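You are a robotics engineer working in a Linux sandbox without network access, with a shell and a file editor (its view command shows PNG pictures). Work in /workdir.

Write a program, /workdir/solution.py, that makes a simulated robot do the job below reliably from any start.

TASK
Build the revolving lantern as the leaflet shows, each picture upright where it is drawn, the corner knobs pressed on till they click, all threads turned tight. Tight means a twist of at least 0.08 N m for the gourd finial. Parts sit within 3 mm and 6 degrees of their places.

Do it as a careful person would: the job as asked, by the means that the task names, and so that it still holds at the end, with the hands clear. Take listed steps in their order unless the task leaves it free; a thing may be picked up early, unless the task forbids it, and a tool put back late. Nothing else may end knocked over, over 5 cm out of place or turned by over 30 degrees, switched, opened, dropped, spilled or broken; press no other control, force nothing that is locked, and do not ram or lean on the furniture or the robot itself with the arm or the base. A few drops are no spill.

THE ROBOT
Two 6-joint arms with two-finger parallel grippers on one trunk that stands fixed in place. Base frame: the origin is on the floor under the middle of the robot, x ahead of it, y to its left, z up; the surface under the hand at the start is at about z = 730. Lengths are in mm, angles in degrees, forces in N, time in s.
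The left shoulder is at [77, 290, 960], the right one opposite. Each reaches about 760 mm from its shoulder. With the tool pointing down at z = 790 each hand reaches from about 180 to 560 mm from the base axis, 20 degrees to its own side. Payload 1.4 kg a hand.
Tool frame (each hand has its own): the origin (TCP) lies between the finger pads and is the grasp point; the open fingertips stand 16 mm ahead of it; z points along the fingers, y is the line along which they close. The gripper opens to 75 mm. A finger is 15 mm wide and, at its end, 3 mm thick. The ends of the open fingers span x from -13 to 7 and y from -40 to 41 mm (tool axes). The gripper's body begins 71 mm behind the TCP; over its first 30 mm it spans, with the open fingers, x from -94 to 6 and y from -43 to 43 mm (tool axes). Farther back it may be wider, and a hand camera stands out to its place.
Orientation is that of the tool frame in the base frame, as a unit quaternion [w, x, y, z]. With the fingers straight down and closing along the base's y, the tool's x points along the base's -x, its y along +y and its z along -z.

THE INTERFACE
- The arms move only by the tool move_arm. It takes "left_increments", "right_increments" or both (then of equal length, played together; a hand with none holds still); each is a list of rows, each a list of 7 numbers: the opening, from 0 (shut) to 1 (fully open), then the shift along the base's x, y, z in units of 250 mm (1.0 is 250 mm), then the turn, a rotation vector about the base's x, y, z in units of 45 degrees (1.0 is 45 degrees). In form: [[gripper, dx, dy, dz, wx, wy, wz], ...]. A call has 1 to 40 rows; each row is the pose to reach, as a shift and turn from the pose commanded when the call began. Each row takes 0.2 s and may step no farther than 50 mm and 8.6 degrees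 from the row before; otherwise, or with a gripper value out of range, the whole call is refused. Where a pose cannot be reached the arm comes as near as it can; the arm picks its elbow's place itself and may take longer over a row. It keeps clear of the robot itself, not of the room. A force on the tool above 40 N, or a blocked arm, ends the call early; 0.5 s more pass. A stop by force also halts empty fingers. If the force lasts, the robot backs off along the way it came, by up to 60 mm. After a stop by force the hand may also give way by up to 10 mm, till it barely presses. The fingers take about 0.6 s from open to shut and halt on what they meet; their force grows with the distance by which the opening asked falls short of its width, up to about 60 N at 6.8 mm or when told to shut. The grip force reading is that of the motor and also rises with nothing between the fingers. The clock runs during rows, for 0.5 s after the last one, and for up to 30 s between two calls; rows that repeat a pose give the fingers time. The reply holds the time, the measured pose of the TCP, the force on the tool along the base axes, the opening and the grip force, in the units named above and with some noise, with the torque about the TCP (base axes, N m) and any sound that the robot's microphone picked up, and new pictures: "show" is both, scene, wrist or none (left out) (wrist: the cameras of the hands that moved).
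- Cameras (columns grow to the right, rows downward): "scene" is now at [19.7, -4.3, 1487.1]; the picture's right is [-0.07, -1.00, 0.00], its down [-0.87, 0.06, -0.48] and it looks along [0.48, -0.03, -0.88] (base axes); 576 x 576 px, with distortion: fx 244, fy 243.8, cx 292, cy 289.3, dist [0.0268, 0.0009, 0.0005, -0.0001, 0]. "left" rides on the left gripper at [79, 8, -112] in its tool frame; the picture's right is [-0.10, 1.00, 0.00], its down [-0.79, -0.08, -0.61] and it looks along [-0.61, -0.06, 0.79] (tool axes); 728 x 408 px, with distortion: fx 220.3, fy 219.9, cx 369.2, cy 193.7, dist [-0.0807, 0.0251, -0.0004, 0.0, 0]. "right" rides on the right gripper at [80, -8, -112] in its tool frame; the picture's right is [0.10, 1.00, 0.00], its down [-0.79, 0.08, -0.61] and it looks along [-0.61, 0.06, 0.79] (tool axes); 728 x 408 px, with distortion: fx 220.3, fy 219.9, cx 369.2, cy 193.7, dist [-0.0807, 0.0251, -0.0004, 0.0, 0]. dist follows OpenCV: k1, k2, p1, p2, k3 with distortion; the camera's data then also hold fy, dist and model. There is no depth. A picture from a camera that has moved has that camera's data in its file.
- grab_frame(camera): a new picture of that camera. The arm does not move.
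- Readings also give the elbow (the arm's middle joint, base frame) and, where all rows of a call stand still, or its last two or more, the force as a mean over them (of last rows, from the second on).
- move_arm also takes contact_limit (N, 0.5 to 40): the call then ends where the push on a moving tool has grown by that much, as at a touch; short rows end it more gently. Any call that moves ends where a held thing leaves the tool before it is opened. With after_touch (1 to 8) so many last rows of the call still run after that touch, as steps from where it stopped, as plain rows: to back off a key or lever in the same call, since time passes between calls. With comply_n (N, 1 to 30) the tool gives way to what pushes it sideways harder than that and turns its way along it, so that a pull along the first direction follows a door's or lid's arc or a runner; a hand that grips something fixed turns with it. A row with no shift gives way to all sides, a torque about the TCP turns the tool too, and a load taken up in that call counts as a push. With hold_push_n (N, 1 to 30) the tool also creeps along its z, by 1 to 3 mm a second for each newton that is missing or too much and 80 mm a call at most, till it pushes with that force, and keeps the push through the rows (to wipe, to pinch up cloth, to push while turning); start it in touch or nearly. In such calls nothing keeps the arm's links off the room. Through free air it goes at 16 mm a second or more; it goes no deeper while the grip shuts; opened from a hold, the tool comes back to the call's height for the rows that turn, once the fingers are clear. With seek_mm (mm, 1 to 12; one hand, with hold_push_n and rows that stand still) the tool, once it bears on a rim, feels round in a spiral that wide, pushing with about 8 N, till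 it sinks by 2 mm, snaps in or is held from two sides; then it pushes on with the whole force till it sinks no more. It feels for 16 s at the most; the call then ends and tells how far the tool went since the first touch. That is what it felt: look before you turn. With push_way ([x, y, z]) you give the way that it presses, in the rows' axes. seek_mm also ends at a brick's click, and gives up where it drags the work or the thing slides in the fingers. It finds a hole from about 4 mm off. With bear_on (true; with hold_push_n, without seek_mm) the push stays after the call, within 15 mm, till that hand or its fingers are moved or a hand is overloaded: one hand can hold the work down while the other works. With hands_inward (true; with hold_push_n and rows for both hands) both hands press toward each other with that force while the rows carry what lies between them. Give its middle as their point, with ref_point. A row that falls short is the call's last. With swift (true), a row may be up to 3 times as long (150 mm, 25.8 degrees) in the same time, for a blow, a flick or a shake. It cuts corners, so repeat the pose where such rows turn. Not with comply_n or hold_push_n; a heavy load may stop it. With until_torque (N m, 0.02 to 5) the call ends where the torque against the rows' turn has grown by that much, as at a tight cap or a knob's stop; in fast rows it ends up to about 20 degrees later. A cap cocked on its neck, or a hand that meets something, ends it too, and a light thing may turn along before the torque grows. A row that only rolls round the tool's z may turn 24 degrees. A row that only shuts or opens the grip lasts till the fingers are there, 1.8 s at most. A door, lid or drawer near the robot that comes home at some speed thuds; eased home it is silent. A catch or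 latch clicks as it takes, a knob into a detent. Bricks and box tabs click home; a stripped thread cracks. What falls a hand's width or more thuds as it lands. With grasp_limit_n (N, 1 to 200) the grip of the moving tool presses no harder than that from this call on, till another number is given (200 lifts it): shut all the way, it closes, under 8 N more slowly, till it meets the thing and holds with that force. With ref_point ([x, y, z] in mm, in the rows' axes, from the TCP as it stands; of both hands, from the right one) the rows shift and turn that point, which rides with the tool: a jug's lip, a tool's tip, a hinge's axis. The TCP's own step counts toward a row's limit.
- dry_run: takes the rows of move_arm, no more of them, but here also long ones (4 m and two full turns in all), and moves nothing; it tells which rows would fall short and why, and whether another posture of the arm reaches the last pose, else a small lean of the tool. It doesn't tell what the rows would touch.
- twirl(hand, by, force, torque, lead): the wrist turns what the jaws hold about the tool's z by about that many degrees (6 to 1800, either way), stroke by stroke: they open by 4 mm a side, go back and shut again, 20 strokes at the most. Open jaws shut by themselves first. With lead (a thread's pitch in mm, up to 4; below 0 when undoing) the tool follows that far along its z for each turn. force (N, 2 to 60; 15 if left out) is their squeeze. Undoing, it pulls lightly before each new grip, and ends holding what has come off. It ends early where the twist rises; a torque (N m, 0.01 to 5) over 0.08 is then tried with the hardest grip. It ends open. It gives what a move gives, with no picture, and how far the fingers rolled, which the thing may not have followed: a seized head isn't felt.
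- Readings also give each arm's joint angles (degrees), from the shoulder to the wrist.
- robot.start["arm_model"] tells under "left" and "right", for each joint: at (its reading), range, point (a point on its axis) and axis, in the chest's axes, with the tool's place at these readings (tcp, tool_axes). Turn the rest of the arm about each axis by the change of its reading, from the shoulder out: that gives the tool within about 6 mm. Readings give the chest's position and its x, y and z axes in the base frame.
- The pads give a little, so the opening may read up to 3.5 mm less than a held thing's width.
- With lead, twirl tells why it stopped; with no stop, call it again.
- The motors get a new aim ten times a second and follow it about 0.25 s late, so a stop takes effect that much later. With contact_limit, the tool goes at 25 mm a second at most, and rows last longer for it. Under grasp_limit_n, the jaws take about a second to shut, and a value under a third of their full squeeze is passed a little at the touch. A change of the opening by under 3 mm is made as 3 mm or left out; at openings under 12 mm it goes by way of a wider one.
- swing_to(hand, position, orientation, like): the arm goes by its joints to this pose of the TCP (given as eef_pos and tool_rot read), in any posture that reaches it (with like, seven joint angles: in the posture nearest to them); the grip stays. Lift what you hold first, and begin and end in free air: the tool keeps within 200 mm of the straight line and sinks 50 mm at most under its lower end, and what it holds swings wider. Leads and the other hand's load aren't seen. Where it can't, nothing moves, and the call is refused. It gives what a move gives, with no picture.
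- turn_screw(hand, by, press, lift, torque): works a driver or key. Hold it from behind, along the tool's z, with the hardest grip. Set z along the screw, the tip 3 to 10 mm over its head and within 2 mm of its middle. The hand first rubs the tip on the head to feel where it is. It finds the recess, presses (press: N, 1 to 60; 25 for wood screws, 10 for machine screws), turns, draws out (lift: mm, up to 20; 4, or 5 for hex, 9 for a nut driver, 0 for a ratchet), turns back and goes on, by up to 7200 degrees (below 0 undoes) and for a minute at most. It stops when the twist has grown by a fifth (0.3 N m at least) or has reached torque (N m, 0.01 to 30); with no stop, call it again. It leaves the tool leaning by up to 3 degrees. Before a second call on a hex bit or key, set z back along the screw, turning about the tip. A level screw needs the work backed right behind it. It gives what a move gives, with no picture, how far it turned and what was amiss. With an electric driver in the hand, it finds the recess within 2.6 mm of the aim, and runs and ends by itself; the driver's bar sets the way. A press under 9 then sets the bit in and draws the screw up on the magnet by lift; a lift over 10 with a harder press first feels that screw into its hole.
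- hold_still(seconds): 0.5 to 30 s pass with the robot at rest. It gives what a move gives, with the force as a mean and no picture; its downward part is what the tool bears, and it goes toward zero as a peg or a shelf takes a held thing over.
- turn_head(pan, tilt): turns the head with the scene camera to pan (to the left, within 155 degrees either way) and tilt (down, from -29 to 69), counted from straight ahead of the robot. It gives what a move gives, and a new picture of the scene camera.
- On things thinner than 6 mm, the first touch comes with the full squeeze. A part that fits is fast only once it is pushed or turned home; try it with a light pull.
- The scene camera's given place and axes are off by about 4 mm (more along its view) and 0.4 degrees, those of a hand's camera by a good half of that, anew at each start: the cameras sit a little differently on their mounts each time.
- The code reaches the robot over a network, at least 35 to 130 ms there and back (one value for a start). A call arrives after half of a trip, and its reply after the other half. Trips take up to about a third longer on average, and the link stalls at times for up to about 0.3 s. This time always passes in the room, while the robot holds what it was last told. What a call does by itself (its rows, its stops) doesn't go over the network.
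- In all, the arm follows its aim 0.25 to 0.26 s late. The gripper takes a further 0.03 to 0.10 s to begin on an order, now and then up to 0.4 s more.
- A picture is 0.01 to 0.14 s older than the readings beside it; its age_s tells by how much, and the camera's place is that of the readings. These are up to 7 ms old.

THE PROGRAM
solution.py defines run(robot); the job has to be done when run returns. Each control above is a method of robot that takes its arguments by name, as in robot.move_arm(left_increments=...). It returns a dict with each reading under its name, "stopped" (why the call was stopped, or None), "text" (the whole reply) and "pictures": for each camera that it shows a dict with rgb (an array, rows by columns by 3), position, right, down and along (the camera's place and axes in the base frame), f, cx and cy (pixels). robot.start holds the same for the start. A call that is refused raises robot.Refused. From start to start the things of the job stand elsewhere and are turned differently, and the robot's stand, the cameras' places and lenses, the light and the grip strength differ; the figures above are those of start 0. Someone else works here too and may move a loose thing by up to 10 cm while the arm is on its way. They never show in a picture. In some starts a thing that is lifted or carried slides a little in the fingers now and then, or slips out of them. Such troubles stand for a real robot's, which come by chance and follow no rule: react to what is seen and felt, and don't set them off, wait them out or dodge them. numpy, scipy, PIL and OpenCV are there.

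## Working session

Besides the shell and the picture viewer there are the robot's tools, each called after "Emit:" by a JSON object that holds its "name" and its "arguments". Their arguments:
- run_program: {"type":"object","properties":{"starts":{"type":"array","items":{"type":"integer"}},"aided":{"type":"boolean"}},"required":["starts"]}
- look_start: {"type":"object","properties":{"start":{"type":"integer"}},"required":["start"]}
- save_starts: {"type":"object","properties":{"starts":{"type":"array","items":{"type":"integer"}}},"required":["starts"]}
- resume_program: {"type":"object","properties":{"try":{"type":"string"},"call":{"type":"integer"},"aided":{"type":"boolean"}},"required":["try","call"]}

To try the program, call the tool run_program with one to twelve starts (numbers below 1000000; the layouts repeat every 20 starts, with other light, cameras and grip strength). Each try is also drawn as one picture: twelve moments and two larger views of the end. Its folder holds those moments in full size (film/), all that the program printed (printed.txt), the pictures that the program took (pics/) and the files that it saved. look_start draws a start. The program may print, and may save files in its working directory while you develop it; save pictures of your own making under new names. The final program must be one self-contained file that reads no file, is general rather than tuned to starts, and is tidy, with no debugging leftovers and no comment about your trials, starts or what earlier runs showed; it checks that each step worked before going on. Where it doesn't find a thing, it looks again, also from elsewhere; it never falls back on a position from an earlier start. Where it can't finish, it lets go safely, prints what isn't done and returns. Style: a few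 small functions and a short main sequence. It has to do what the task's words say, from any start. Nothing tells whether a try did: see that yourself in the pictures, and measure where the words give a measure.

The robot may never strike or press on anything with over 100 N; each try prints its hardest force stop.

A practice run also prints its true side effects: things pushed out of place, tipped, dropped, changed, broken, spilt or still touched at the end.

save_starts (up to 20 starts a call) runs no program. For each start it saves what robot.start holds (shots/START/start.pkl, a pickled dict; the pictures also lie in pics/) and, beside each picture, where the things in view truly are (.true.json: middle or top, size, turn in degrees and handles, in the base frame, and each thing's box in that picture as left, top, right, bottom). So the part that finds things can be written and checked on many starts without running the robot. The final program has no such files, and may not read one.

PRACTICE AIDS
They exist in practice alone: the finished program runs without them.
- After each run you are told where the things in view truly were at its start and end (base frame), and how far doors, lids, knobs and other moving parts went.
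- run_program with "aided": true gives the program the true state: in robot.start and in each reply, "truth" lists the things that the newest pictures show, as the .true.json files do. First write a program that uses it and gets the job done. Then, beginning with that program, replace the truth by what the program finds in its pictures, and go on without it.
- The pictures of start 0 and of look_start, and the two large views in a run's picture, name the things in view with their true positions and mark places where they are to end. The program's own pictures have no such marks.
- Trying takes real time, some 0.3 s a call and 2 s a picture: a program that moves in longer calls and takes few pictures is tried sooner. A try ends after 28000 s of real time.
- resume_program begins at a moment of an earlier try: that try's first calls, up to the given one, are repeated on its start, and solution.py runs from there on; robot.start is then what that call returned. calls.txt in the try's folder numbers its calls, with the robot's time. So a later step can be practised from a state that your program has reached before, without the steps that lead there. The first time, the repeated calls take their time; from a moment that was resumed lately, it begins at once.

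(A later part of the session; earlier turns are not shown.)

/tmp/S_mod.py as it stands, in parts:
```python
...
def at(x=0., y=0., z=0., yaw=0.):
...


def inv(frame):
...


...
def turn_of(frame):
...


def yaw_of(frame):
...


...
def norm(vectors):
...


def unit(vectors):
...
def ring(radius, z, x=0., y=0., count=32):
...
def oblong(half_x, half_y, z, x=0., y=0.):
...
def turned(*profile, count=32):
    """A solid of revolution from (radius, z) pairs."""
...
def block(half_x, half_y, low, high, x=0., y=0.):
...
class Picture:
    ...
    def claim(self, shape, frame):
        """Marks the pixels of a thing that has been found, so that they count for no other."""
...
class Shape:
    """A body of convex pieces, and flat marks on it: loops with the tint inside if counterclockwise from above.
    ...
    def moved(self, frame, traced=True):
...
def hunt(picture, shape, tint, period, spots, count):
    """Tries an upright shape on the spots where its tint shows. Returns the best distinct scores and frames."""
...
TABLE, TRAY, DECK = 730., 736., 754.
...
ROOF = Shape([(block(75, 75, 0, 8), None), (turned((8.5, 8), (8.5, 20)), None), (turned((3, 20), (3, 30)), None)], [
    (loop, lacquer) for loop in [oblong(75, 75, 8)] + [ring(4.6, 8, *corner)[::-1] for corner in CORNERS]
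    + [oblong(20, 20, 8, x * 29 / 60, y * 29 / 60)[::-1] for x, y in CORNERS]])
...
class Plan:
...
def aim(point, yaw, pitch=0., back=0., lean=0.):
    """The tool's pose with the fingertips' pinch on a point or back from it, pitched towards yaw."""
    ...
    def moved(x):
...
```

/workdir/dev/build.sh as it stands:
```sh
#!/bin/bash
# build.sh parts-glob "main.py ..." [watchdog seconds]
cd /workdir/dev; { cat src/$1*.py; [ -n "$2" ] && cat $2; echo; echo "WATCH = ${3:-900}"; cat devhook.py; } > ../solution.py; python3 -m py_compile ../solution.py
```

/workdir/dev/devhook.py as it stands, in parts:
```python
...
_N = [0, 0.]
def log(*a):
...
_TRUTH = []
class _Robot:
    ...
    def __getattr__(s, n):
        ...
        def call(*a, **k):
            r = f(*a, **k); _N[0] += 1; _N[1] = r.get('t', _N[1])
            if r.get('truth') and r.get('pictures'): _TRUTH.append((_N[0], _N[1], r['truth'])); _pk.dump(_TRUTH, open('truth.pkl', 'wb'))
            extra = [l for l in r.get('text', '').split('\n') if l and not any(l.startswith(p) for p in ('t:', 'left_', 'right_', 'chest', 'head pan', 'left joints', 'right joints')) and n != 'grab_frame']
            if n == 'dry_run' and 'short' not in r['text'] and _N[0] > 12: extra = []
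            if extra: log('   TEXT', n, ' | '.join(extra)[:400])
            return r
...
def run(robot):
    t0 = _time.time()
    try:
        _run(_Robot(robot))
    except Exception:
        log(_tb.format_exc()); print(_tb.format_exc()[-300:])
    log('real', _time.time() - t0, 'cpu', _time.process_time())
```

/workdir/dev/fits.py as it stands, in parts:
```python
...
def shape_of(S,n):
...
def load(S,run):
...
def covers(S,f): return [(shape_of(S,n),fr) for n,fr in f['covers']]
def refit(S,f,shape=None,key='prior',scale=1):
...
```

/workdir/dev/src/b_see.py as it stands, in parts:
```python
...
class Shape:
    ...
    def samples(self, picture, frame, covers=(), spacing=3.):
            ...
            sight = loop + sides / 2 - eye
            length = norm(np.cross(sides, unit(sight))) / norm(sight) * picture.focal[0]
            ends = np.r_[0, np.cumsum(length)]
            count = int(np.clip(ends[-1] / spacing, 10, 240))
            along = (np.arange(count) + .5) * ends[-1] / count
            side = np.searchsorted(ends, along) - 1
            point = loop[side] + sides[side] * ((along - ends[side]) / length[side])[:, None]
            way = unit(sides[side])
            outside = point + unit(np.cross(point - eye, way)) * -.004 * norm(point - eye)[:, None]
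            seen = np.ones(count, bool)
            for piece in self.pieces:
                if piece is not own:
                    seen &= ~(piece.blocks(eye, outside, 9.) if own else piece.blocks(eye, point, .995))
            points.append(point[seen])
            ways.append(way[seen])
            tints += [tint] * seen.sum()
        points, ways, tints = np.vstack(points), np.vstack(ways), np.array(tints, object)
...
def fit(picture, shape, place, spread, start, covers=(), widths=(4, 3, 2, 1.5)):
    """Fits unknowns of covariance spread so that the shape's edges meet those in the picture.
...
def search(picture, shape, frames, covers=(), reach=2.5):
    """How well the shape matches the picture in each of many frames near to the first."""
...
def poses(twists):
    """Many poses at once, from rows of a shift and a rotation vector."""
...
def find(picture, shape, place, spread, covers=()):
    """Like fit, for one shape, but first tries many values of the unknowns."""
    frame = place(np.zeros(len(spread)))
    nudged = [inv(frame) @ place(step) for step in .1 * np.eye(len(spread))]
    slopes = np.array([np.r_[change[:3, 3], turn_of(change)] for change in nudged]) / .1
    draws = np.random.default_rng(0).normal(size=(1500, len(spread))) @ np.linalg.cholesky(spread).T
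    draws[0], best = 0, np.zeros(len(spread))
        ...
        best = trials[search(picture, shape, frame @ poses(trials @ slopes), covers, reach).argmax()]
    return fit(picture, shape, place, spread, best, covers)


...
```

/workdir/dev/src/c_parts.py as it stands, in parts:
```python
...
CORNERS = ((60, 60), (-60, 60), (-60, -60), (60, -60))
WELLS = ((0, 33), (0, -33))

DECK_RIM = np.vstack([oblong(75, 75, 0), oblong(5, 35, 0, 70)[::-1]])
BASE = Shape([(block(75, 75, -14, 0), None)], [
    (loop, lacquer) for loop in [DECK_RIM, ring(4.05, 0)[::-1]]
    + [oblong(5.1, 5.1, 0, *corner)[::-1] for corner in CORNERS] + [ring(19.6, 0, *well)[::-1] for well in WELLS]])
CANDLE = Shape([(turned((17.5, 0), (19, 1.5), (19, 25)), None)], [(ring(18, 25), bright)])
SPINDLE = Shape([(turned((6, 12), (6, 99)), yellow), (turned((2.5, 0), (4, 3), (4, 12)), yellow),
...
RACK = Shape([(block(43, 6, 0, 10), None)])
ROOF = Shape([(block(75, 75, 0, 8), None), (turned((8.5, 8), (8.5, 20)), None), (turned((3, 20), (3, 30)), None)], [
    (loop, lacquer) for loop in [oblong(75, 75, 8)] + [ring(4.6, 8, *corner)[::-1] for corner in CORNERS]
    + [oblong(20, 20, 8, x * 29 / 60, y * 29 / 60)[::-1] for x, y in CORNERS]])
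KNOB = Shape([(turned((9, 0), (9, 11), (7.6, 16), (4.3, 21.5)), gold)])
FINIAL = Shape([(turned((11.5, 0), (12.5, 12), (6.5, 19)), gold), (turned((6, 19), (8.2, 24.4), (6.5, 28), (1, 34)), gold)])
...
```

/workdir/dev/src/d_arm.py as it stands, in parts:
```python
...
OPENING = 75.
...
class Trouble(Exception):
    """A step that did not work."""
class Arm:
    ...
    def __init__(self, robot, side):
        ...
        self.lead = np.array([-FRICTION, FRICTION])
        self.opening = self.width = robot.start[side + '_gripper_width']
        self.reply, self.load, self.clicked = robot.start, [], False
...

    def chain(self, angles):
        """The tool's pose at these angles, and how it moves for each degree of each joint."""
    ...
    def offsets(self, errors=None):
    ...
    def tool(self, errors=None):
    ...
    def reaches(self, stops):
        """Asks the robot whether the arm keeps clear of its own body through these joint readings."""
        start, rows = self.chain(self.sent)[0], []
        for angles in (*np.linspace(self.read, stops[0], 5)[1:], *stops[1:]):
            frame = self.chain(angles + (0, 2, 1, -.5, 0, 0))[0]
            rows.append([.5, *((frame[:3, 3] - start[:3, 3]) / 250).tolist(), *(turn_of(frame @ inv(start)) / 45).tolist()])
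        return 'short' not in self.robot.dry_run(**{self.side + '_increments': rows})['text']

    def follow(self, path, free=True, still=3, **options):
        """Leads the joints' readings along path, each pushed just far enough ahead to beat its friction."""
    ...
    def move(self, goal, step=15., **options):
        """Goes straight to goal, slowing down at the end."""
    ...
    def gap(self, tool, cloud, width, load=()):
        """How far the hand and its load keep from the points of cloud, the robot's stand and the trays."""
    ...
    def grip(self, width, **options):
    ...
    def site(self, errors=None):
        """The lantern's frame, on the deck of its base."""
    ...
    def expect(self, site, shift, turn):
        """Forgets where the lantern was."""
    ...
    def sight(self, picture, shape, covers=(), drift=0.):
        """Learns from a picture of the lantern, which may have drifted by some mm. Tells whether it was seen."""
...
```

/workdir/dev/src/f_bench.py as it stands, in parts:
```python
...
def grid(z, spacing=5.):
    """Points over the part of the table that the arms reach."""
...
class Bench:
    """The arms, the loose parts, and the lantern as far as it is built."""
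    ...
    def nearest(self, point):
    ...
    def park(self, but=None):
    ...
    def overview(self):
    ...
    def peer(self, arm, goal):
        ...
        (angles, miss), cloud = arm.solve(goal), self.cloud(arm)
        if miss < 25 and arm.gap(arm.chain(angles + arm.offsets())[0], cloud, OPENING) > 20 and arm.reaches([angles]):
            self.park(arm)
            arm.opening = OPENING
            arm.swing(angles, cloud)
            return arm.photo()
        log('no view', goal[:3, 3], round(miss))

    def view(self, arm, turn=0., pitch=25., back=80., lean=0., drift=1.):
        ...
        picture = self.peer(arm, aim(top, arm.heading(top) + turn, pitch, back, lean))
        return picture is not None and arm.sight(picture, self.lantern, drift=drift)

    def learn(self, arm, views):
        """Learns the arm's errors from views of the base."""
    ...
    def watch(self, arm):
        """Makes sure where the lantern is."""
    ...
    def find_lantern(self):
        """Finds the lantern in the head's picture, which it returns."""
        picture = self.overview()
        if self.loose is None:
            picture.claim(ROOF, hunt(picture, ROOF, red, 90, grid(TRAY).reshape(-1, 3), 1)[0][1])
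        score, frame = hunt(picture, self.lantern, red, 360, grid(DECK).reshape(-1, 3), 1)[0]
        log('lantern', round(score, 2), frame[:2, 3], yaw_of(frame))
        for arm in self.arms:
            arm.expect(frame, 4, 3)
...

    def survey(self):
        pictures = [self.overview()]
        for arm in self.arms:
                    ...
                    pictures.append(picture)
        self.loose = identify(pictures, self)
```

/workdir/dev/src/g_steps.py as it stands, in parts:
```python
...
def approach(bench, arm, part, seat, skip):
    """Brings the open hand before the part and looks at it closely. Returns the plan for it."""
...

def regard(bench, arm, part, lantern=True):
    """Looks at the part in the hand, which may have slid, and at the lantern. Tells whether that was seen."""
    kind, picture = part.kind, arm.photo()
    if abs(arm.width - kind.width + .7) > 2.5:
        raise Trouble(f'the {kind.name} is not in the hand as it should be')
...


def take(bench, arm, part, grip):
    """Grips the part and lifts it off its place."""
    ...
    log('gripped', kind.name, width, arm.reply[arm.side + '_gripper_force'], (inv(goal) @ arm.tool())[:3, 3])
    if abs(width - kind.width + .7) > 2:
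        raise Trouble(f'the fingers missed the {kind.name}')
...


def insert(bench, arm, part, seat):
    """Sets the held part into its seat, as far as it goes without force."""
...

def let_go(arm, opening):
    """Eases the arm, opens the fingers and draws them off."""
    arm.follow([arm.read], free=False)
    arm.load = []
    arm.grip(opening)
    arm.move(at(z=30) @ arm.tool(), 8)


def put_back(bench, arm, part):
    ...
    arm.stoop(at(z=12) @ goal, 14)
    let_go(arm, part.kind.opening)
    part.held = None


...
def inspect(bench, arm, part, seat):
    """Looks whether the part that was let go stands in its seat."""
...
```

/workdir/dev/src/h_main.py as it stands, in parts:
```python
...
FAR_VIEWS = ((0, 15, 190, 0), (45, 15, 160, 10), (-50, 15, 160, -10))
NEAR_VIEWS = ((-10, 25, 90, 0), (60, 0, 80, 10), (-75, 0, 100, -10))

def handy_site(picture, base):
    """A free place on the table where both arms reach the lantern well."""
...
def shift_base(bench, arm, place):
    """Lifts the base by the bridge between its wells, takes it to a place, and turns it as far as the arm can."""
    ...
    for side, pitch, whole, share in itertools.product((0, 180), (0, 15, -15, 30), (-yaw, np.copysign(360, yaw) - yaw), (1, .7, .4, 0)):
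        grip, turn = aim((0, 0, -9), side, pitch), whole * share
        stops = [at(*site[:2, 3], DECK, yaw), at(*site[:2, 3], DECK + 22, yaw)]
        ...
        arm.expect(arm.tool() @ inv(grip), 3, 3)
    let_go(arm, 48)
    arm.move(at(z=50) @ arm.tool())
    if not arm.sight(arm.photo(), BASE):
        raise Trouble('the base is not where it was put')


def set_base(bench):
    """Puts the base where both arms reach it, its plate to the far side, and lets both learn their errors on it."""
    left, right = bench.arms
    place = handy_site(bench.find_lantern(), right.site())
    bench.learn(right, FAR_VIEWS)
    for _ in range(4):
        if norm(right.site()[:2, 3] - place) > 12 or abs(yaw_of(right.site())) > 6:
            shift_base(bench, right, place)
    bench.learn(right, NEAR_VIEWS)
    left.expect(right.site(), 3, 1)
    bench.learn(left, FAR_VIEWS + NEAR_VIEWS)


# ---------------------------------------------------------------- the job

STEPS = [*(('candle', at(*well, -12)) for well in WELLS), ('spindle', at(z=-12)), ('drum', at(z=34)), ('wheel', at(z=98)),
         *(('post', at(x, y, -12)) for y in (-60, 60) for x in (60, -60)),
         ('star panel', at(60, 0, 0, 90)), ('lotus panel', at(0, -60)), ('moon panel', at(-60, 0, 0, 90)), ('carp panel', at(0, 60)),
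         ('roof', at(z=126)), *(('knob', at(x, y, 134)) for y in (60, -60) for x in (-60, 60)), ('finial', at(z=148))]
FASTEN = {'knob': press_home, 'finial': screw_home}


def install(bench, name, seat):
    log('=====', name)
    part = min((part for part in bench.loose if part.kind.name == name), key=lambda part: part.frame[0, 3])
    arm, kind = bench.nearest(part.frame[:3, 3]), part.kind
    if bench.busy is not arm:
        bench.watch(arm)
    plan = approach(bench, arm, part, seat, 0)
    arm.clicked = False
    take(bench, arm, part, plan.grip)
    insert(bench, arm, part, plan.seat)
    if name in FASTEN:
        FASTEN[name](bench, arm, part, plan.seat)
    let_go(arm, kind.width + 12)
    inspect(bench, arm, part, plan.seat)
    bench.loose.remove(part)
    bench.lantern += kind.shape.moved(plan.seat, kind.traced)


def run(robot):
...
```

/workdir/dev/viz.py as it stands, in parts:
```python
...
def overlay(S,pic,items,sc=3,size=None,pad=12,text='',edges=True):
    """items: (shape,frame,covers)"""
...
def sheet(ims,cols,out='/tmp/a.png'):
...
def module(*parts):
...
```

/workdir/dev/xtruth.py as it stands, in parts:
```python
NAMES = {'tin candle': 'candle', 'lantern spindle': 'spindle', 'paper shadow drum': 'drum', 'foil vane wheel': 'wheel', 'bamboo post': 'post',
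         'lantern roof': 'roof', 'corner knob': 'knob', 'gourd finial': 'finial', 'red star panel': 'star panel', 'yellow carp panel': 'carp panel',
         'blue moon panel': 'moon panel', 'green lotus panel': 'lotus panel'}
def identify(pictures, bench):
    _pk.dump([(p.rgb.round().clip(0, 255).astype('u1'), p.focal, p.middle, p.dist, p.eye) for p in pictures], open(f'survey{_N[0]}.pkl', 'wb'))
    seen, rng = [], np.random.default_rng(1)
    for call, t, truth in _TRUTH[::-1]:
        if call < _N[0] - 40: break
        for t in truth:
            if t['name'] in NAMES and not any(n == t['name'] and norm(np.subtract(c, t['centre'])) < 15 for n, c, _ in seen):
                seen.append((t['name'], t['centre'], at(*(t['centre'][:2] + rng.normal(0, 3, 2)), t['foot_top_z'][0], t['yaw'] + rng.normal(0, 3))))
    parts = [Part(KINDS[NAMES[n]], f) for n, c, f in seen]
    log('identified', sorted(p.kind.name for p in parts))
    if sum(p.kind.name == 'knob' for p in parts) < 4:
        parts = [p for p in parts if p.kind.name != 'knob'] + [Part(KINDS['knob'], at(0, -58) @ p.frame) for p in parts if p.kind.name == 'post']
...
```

View /tmp/a.png

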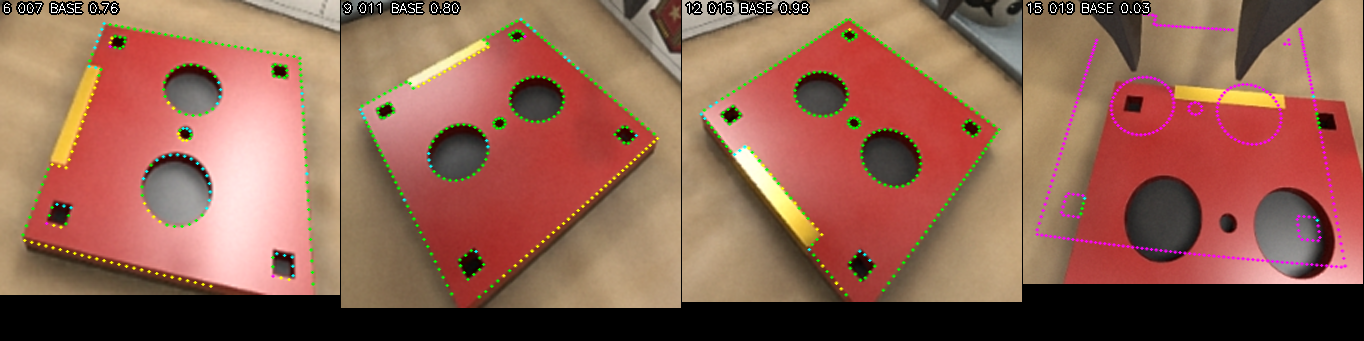

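```bash
cd /workdir/dev; python - <<'EOF'
def sub(f,a,b,n=1):
    s=open(f).read(); assert a in s,(f,a); open(f,'w').write(s.replace(a,b,n))
sub('src/b_see.py','''    return fit(picture, shape, place, spread, best, covers)
''','''    found = fit(picture, shape, place, spread, best, covers)
    for scale in (.1, .2, .3, .45, .6):
        if found[2] < .88:
            trials = found[0] + scale * draws[1:]
            start = trials[search(picture, shape, frame @ poses(trials @ slopes), covers, 1.2).argmax()]
            again = fit(picture, shape, place, spread, start, covers, (2.5, 2, 1.5, 1.5))
            found = again if again[2] > found[2] + .04 else found
    return found
''')
EOF
cat > t22.py <<'EOF'
import viz,fits,sys,time,numpy as np
S=viz.module('abcdefgh')
for run in sys.argv[1:]:
    out=[];t=time.time()
    F=fits.load(S,run)
    for f in F:
        P,fr,x,c,sh=fits.refit(S,f);d=S.inv(f['post'])@fr;out.append(f"{f['share']:.2f}>{sh:.2f}({np.linalg.norm(d[:3,3]):.1f})")
    print(run,f'{(time.time()-t)/len(F):.1f}s',' '.join(out))
EOF
timeout 500 python t22.py 029_start7 029_start6 029_start2 029_start10 029_start11
```

```text
029_start7 0.3s 0.76>0.92(1.3) 0.80>0.80(0.0) 0.98>0.98(0.0) 0.03>0.03(5.3)
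029_start6 0.3s 0.81>0.80(0.1) 0.81>0.82(0.0) 0.63>0.63(0.0) 0.83>0.86(0.0) 0.92>0.92(0.0) 0.95>0.95(0.0)
029_start2 0.2s 0.99>0.99(0.0) 0.77>0.94(3.0) 0.96>0.96(0.0) 0.90>0.90(0.0) 0.91>0.90(0.0) 0.86>0.87(0.0) 0.92>0.92(0.0) 0.91>0.91(0.0) 0.92>0.91(0.0)
029_start10 0.2s 0.84>0.91(0.1) 0.80>0.80(0.0) 0.99>1.00(0.1) 0.89>0.89(0.0) 0.94>0.94(0.0) 0.91>0.91(0.0) 0.94>0.94(0.0)
029_start11 0.3s 0.97>0.97(0.0) 0.81>0.81(0.1) 0.96>0.94(0.0) 0.94>0.94(0.0) 0.18>0.18(0.0)
```

```bash
cd /workdir/dev; cat > t23.py <<'EOF'
import viz,fits,sys,time,numpy as np
S=viz.module('abcdefgh');ims=[]
for a in sys.argv[3:]:
    run,idx=a.split(':');F=fits.load(S,run)
    for i in idx.split(','):
      for f in [f for f in F if f['call']==int(i)]:
        P,fr,x,c,sh=fits.refit(S,f);sz=int(sys.argv[2])
        ims.append(viz.overlay(S,P,[(fits.shape_of(S,f),fr,fits.covers(S,f))],size=(sz,sz),text=f"{run[4:]} {f['call']} {f['shape'][:7]} {f['share']:.2f}>{sh:.2f}"))
viz.sheet(ims,int(sys.argv[1]))
EOF
python t23.py 3 400 029_start10:9 029_start11:9 029_start7:9 029_start6:6,9,13
```

```text
(no output)
```

View /tmp/a.png

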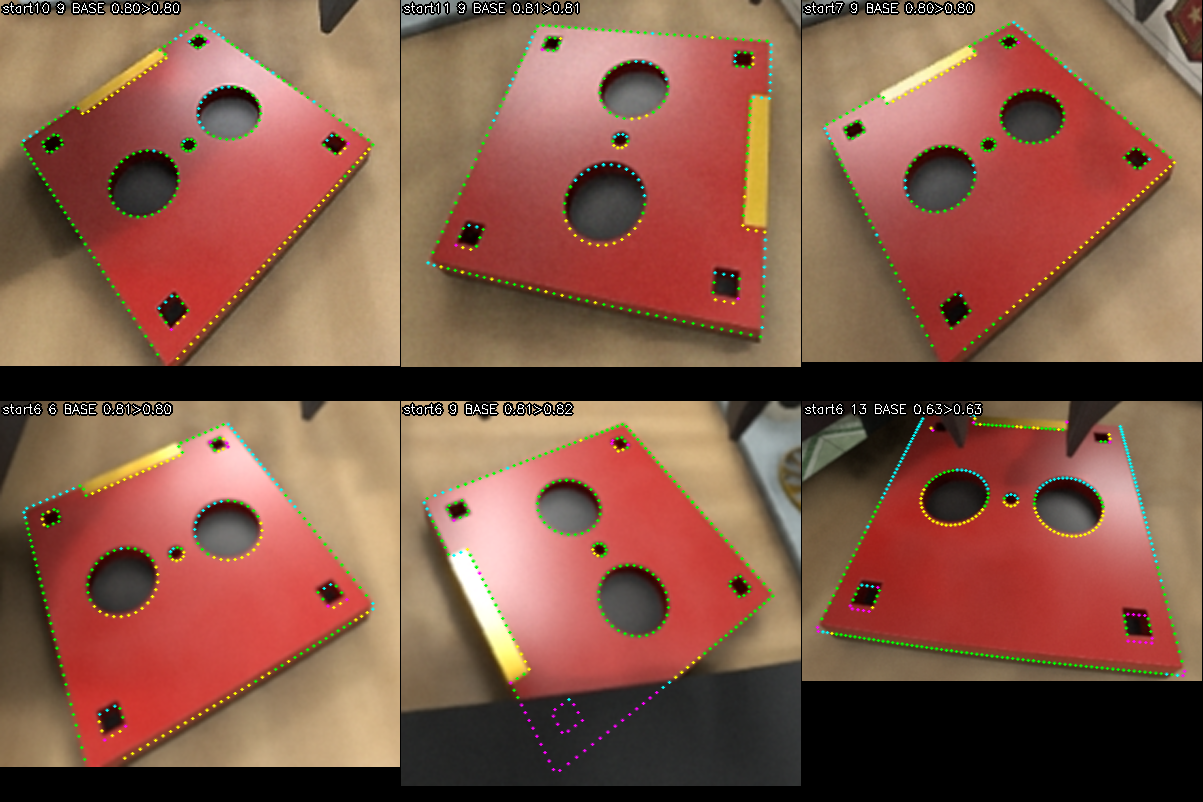

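```bash
cd /workdir/dev; python - <<'EOF'
def sub(f,a,b,n=1):
    s=open(f).read(); assert a in s,(f,a); open(f,'w').write(s.replace(a,b,n))
sub('src/c_parts.py','''DECK_RIM = np.vstack([oblong(75, 75, 0), oblong(5, 35, 0, 70)[::-1]])
BASE = Shape([(block(75, 75, -14, 0), None)], [
    (loop, lacquer) for loop in [DECK_RIM, ring(4.05, 0)[::-1]]
    + [oblong(5.1, 5.1, 0, *corner)[::-1] for corner in CORNERS] + [ring(19.6, 0, *well)[::-1] for well in WELLS]])
''','''BASE = Shape([(block(75, 75, -14, 0), None), (block(75, 75, -.1, 0), lacquer), (block(1.5, 36, -1, 1.8, 75.5), None)], [
    (loop[::-1], lacquer) for loop in [oblong(5.2, 35, .5, 69.8), ring(4.05, 0)]
    + [oblong(5.1, 5.1, 0, *corner) for corner in CORNERS] + [ring(19.6, 0, *well) for well in WELLS]])
''')
sub('src/c_parts.py','''ROOF = Shape([(block(75, 75, 0, 8), None), (turned((8.5, 8), (8.5, 20)), None), (turned((3, 20), (3, 30)), None)], [
    (loop, lacquer) for loop in [oblong(75, 75, 8)] + [ring(4.6, 8, *corner)[::-1] for corner in CORNERS]
    + [oblong(20, 20, 8, x * 29 / 60, y * 29 / 60)[::-1] for x, y in CORNERS]])
''','''ROOF = Shape([(block(75, 75, 0, 8), None), (block(75, 75, 7.9, 8), lacquer), (turned((8.5, 8), (8.5, 20)), None),
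              (turned((3, 20), (3, 30)), None)],
             [(loop[::-1], lacquer) for x, y in CORNERS for loop in (ring(4.6, 8, x, y), oblong(20, 20, 8, x * .483, y * .483))])
''')
EOF
timeout 500 python t22.py 029_start7 029_start6 029_start2 029_start10 029_start11;python t23.py 3 400 029_start10:9 029_start11:9 029_start7:6 029_start6:6,9,13
```

```text
029_start7 0.3s 0.76>0.79(0.8) 0.80>0.84(0.2) 0.98>0.91(0.3) 0.03>0.03(1.3)
029_start6 0.2s 0.81>0.86(2.1) 0.81>0.87(0.7) 0.63>0.95(2.2) 0.83>0.93(0.3) 0.92>0.90(1.0) 0.95>0.96(0.5)
029_start2 0.2s 0.99>0.85(2.8) 0.77>0.98(2.4) 0.96>0.83(0.2) 0.90>0.87(1.5) 0.91>0.83(0.2) 0.86>0.92(0.8) 0.92>0.91(0.1) 0.91>0.85(0.4) 0.92>0.87(0.3)
029_start10 0.2s 0.84>0.83(0.7) 0.80>0.77(1.4) 0.99>0.87(0.1) 0.89>0.86(0.4) 0.94>0.99(0.6) 0.91>0.85(0.4) 0.94>0.96(0.3)
029_start11 0.2s 0.97>0.85(0.2) 0.81>0.98(1.8) 0.96>0.86(0.5) 0.94>0.99(0.2) 0.18>0.01(3.8)
```

View /tmp/a.png

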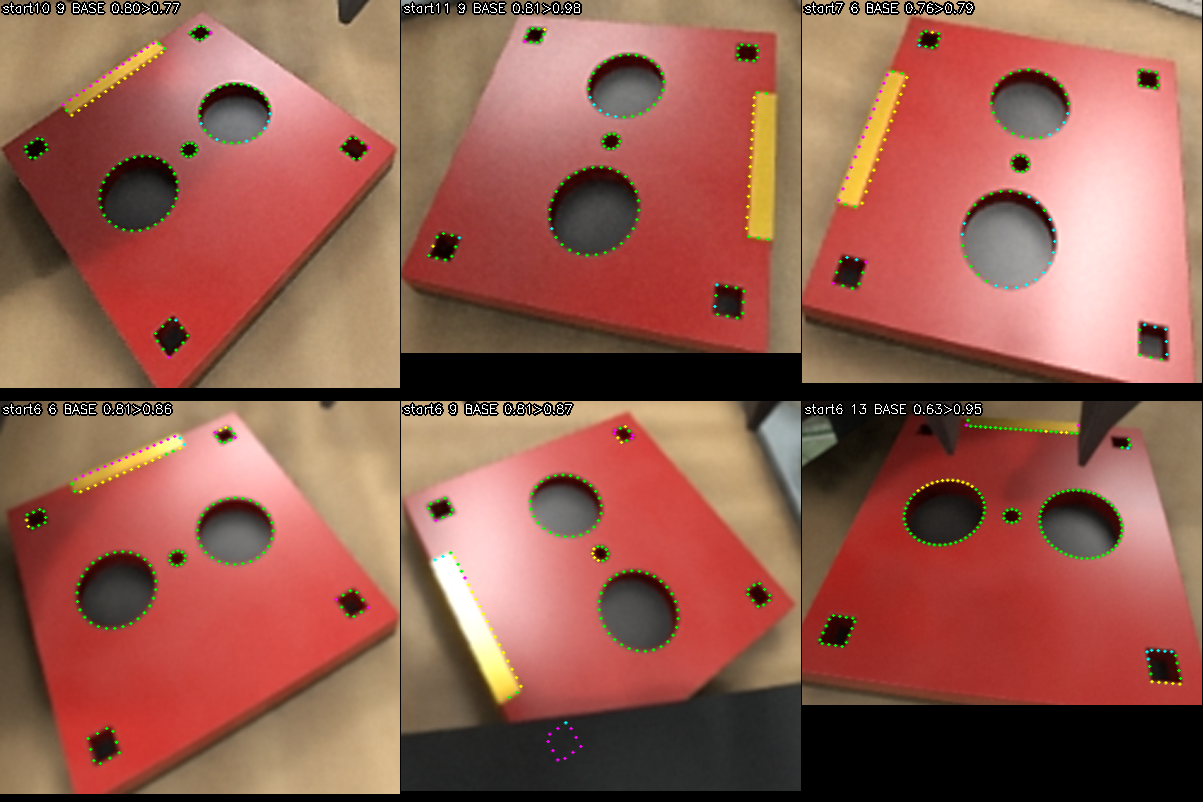

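```bash
cd /workdir/dev; grep -n "outside = " src_old1/b_see.py src/b_see.py; sed -i 's/way)) \* -.004 \* norm/way)) * .004 * norm/' src/b_see.py; timeout 500 python t22.py 029_start7 029_start6 029_start2 029_start10 029_start11; python t23.py 3 330 029_start10:9 029_start7:6 029_start6:13; cp /tmp/a.png /tmp/b.png; for r in 016 017 018 019 020 021 022 023; do echo -n "$r: "; grep -h "=====" ../runs/${r}_start0/log.txt | awk '{printf "%s ",$NF}'; echo; done
```

```text
src_old1/b_see.py:150:            outside = point + unit(np.cross(point - eye, way)) * -.004 * norm(point - eye)[:, None]
src/b_see.py:162:            outside = point + unit(np.cross(point - eye, way)) * -.004 * norm(point - eye)[:, None]
029_start7 0.3s 0.76>0.84(1.2) 0.80>0.85(0.4) 0.98>0.92(0.2) 0.03>0.03(5.2)
029_start6 0.2s 0.81>0.87(2.2) 0.81>0.84(0.2) 0.63>0.99(2.6) 0.83>0.91(0.3) 0.92>0.91(0.1) 0.95>0.92(0.0)
029_start2 0.1s 0.99>0.87(1.5) 0.77>0.93(3.1) 0.96>0.89(0.3) 0.90>0.90(0.0) 0.91>0.91(0.0) 0.86>0.89(0.3) 0.92>0.93(0.0) 0.91>0.91(0.0) 0.92>0.91(0.0)
029_start10 0.2s 0.84>0.86(0.1) 0.80>0.85(1.1) 0.99>0.92(0.1) 0.89>0.90(0.0) 0.94>0.93(0.0) 0.91>0.91(0.0) 0.94>0.92(0.0)
029_start11 0.2s 0.97>0.92(0.4) 0.81>0.93(2.5) 0.96>0.88(0.0) 0.94>0.92(0.0) 0.18>0.19(0.0)
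016: 
017: drum0 wheel0 post0 post1 post2 post3 moon 
018: 
019: star lotus 
020: star lotus moon carp roof0 knob0 knob1 knob2 knob3 
021: knob3 finial0 
022: 
023: 
```

View /tmp/b.png

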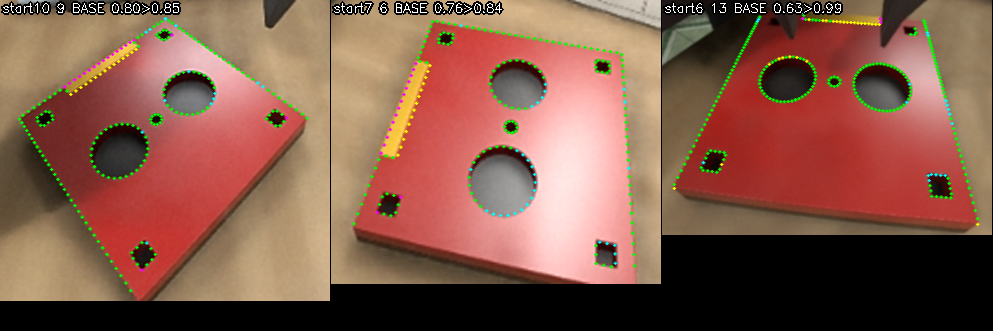

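```bash
cd /workdir/dev; sed -i 's/(block(1.5, 36, -1, 1.8, 75.5), None)/(block(2, 36, -1, 2.5, 74.5), None)/; s/oblong(5.2, 35, .5, 69.8)/oblong(4.5, 35, 0, 70)/' src/c_parts.py; cat > t24.py <<'EOF'
import viz,fits,sys,time,numpy as np,collections
S=viz.module('abcdefgh');R=collections.defaultdict(list)
for run in sys.argv[1:]:
    for f in fits.load(S,run):
        if f['shape']=='BASE': continue
        try: P,fr,x,c,sh=fits.refit(S,f)
        except NameError: continue
        d=S.inv(f['post'])@fr;R[f['shape']].append((f['share'],sh,np.linalg.norm(d[:3,3])))
for k,v in R.items(): v=np.array(v);print(k,len(v),'old',v[:,0].mean().round(2),v[:,0].min().round(2),'new',v[:,1].mean().round(2),v[:,1].min().round(2),'shift',np.median(v[:,2]).round(2),v[:,2].max().round(2))
EOF
timeout 570 python t24.py 017_start0 020_start0 021_start0; timeout 100 python t22.py 029_start7 029_start10
```

```text
PART 22 old 0.73 0.0 new 0.76 0.3 shift 0.05 2.6
DRUM 4 old 0.63 0.51 new 0.65 0.54 shift 0.03 0.05
LANTERN 39 old 0.79 0.0 new 0.79 0.0 shift 0.03 1.1
WHEEL 3 old 0.76 0.69 new 0.76 0.69 shift 0.21 0.24
POST 12 old 0.87 0.78 new 0.88 0.82 shift 0.05 1.11
STILE 10 old 0.67 0.3 new 0.66 0.23 shift 0.08 1.09
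ROOF 3 old 0.95 0.93 new 0.95 0.92 shift 0.02 0.02
KNOB 14 old 0.78 0.47 new 0.79 0.52 shift 0.13 1.21
FINIAL 2 old 0.54 0.5 new 0.54 0.31 shift 2.21 2.79
029_start7 0.2s 0.76>0.97(1.1) 0.80>0.97(0.4) 0.98>1.00(0.3) 0.03>0.03(5.2)
029_start10 0.1s 0.84>1.00(0.1) 0.80>0.96(1.1) 0.99>1.00(0.1) 0.89>0.90(0.0) 0.94>0.99(0.0) 0.91>1.00(0.1) 0.94>0.99(0.0)
```

```bash
cd /workdir/dev; python - <<'EOF'
def sub(f,a,b,n=1):
    s=open(f).read(); assert a in s,(f,a); open(f,'w').write(s.replace(a,b,n))
sub('src/d_arm.py',"self.opening = self.width = robot.start[side + '_gripper_width']","self.opening = self.width = min(robot.start[side + '_gripper_width'], OPENING)")
sub('src/d_arm.py','''        start, rows = self.chain(self.sent)[0], []
        for angles in (*np.linspace(self.read, stops[0], 5)[1:], *stops[1:]):
            frame = self.chain(angles + (0, 2, 1, -.5, 0, 0))[0]
            rows.append([.5, *((frame[:3, 3] - start[:3, 3]) / 250).tolist(), *(turn_of(frame @ inv(start)) / 45).tolist()])
''','''        start, rows, turn = self.chain(self.sent)[0], [], np.zeros(3)
        for angles in (*np.linspace(self.read, stops[0], 7)[1:], *stops[1:]):
            frame = self.chain(angles + (0, 2, 1, -.5, 0, 0))[0]
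            short = turn_of(frame @ inv(start))
            turn = min(short, short - 360 * unit(short), key=lambda way: norm(way - turn))
            rows.append([.5, *((frame[:3, 3] - start[:3, 3]) / 250).tolist(), *(turn / 45).tolist()])
''')
sub('src/f_bench.py','''        if miss < 25 and arm.gap(arm.chain(angles + arm.offsets())[0], cloud, OPENING) > 20 and arm.reaches([angles]):
            self.park(arm)
            arm.opening = OPENING
''','''        self.park(arm)
        if miss < 60 and arm.gap(arm.chain(angles + arm.offsets())[0], cloud, OPENING, arm.load) > 20 and arm.reaches([angles]):
            arm.opening = arm.opening if arm.load else OPENING
''')
sub('src/f_bench.py','arm.sight(picture, self.lantern, drift=drift)','arm.sight(picture, self.lantern, arm.load, drift)')
sub('src/f_bench.py','''        picture = self.overview()
        if self.loose is None:
            picture.claim(ROOF, hunt(picture, ROOF, red, 90, grid(TRAY).reshape(-1, 3), 1)[0][1])
''','''        picture = self.overview()
        if self.loose is None:
            picture.claim(ROOF, hunt(picture, ROOF, red, 90, grid(TRAY).reshape(-1, 3), 1)[0][1])
        for part in self.loose or ():
            picture.claim(part.kind.shape, part.frame)
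''')
sub('src/f_bench.py','''    def survey(self):
''','''    def survey(self, names):
''')
sub('src/f_bench.py','identify(pictures, self)','identify(pictures, self, names)')
s=open('src/h_main.py').read()
s=s.replace('NEAR_VIEWS = ((-10, 25, 90, 0)','NEAR_VIEWS = ((-10, 25, 140, 0)').replace('aim((0, 0, -9), side, pitch)','aim((0, 0, -1), side, pitch)')
s=s[:s.index('def set_base')]+'''def set_base(bench):
    """Puts the base where both arms reach it, its plate to the far side, and lets both learn their errors on it."""
    left, right = bench.arms
    for _ in range(4):
        try:
            place = handy_site(bench.find_lantern(), right.site())
            bench.learn(right, FAR_VIEWS)
            for _ in range(4):
                if norm(right.site()[:2, 3] - place) > 20 or abs(yaw_of(right.site())) > 6:
                    shift_base(bench, right, place)
            bench.learn(right, NEAR_VIEWS)
            left.expect(right.site(), 4, 1)
            bench.learn(left, FAR_VIEWS + NEAR_VIEWS)
            return
        except Trouble as trouble:
            log('TROUBLE', trouble)
            withdraw(bench.busy, 48)
    raise Trouble('the base cannot be put in place')


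# ---------------------------------------------------------------- the job

STEPS = [*(('candle', at(*well, -12)) for well in WELLS), ('spindle', at(z=-12)), ('drum', at(z=34)), ('wheel', at(z=98)),
         *(('post', at(x, y, -12)) for y in (-60, 60) for x in (60, -60)),
         ('star panel', at(60, 0, 0, 90)), ('lotus panel', at(0, -60)), ('moon panel', at(-60, 0, 0, 90)), ('carp panel', at(0, 60)),
         ('roof', at(z=126)), *(('knob', at(x, y, 134)) for y in (60, -60) for x in (-60, 60)), ('finial', at(z=148))]
FASTEN = {'knob': press_home, 'finial': screw_home}


def install(bench, steps):
    """Does the first of the steps; after a hitch it looks afresh where things are."""
    (name, seat), part = steps[0], None
    log('=====', name)
    for attempt in range(5):
        try:
            if part is None or part.held is None:
                part = min((part for part in bench.loose if part.kind.name == name), key=lambda part: part.frame[0, 3])
                arm, kind = bench.nearest(part.frame[:3, 3]), part.kind
                if bench.busy is not arm or attempt:
                    bench.watch(arm)
                plan = approach(bench, arm, part, seat, attempt // 2)
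                take(bench, arm, part, plan.grip)
            insert(bench, arm, part, plan.seat)
            if name in FASTEN:
                FASTEN[name](bench, arm, part, plan.seat)
            let_go(arm, part)
            inspect(bench, arm, part, plan.seat)
            bench.loose.remove(part)
            bench.lantern += kind.shape.moved(plan.seat, kind.traced)
            return
        except Trouble as trouble:
            log('TROUBLE', trouble)
        if part.held is not None and holds(arm, kind):
            arm.move(at(z=40) @ arm.tool(), 8)
            bench.find_lantern()
            bench.watch(arm)
        else:
            part.held = None
            withdraw(arm, kind.opening)
            bench.find_lantern()
            bench.survey([name for name, _ in steps])
    raise Trouble(f'the {name} cannot be fitted')


def run(robot):
    bench, steps = Bench(robot), list(STEPS)
    set_base(bench)
    bench.survey([name for name, _ in steps])
    while steps:
        install(bench, steps)
        steps.pop(0)
    bench.park()
'''
s=s.replace("    let_go(arm, 48)\n    arm.move(at(z=50) @ arm.tool())\n","    withdraw(arm, 48, 80)\n")
open('src/h_main.py','w').write(s)
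sub('src/g_steps.py','''def let_go(arm, opening):
    """Eases the arm, opens the fingers and draws them off."""
    arm.follow([arm.read], free=False)
    arm.load = []
    arm.grip(opening)
    arm.move(at(z=30) @ arm.tool(), 8)
''','''def withdraw(arm, opening, rise=60.):
    """Eases the arm, opens the fingers and draws them off upward."""
    arm.follow([arm.read], free=False)
    arm.load = []
    arm.grip(max(opening, arm.opening))
    arm.move(at(z=rise) @ arm.tool(), 8)


def let_go(arm, part):
    withdraw(arm, part.kind.width + 12, 30)
    part.held = None
''')
sub('src/g_steps.py','''    let_go(arm, part.kind.opening)
    part.held = None
''','''    let_go(arm, part)
''')
sub('src/g_steps.py','''def regard(''','''def holds(arm, kind):
    return abs(arm.width - kind.width + .7) < 2.2


def regard(''')
sub('src/g_steps.py',"    if abs(arm.width - kind.width + .7) > 2.5:","    if not holds(arm, kind):")
sub('src/g_steps.py',"    if abs(width - kind.width + .7) > 2:","    arm.clicked = False\n    if not holds(arm, kind):")
sub('xtruth.py','def identify(pictures, bench):','def identify(pictures, bench, names):')
sub('xtruth.py','''    for call, t, truth in _TRUTH[::-1]:
        if call < _N[0] - 40: break
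        for t in truth:
            if t['name'] in NAMES and''','''    _pk.dump((_TRUTH[-len(pictures):], names, bench.arms[1].site()), open(f'survey{_N[0]}.true.pkl', 'wb'))
    for call, t, truth in _TRUTH[::-1][:len(pictures)]:
        for t in truth:
            if t['name'] in NAMES and norm(t['centre'][:2] - bench.arms[1].site()[:2, 3]) > 100 and''')
sub('xtruth.py',"if sum(p.kind.name == 'knob' for p in parts) < 4:","if sum(p.kind.name == 'knob' for p in parts) < 4 and names.count('post') == 4:")
sub('xtruth.py',"log('identified', sorted(p.kind.name for p in parts))","log('identified', len(parts), 'of', len(names), 'missing', [n for n in set(names) if sum(p.kind.name == n for p in parts) < names.count(n)])")
sub('devhook.py',"            if n == 'dry_run' and 'short' not in r['text'] and _N[0] > 12: extra = []","            if n == 'dry_run' and 'short' not in r['text']: extra = []")
sub('devhook.py',"print(_tb.format_exc()[-300:])","print(_tb.format_exc().split(chr(10))[-2][-90:])")
EOF
grep -n "holds\|width" src/g_steps.py | head -20; ./build.sh '[a-h]' "xtruth.py" 4000
```

```text
33:def holds(arm, kind):
34:    return abs(arm.width - kind.width + .7) < 2.2
40:    if not holds(arm, kind):
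55:    width = arm.grip(0, grasp_limit_n=kind.squeeze)
56:    log('gripped', kind.name, width, arm.reply[arm.side + '_gripper_force'], (inv(goal) @ arm.tool())[:3, 3])
58:    if not holds(arm, kind):
116:    withdraw(arm, part.kind.width + 12, 30)
163:            log('twist', round(roll()), twists[-1], arm.width, (inv(arm.site() @ seat) @ arm.tool() @ part.held)[:3, 3], arm.reply[arm.side + '_ft_force'])
167:        arm.grip(kind.width + 14)
177:        if abs(arm.grip(0, grasp_limit_n=22) - kind.width) > 2.5:
```

```bash
cd /workdir/dev; sed -i 's/    return abs(arm.width - kind.width + .7) < 2.2/    return max(kind.width - 2.9, 1.2) < arm.width < kind.width + 1.5/' src/g_steps.py; ./build.sh '[a-h]' "xtruth.py" 4000
```

```text
(no output)
```

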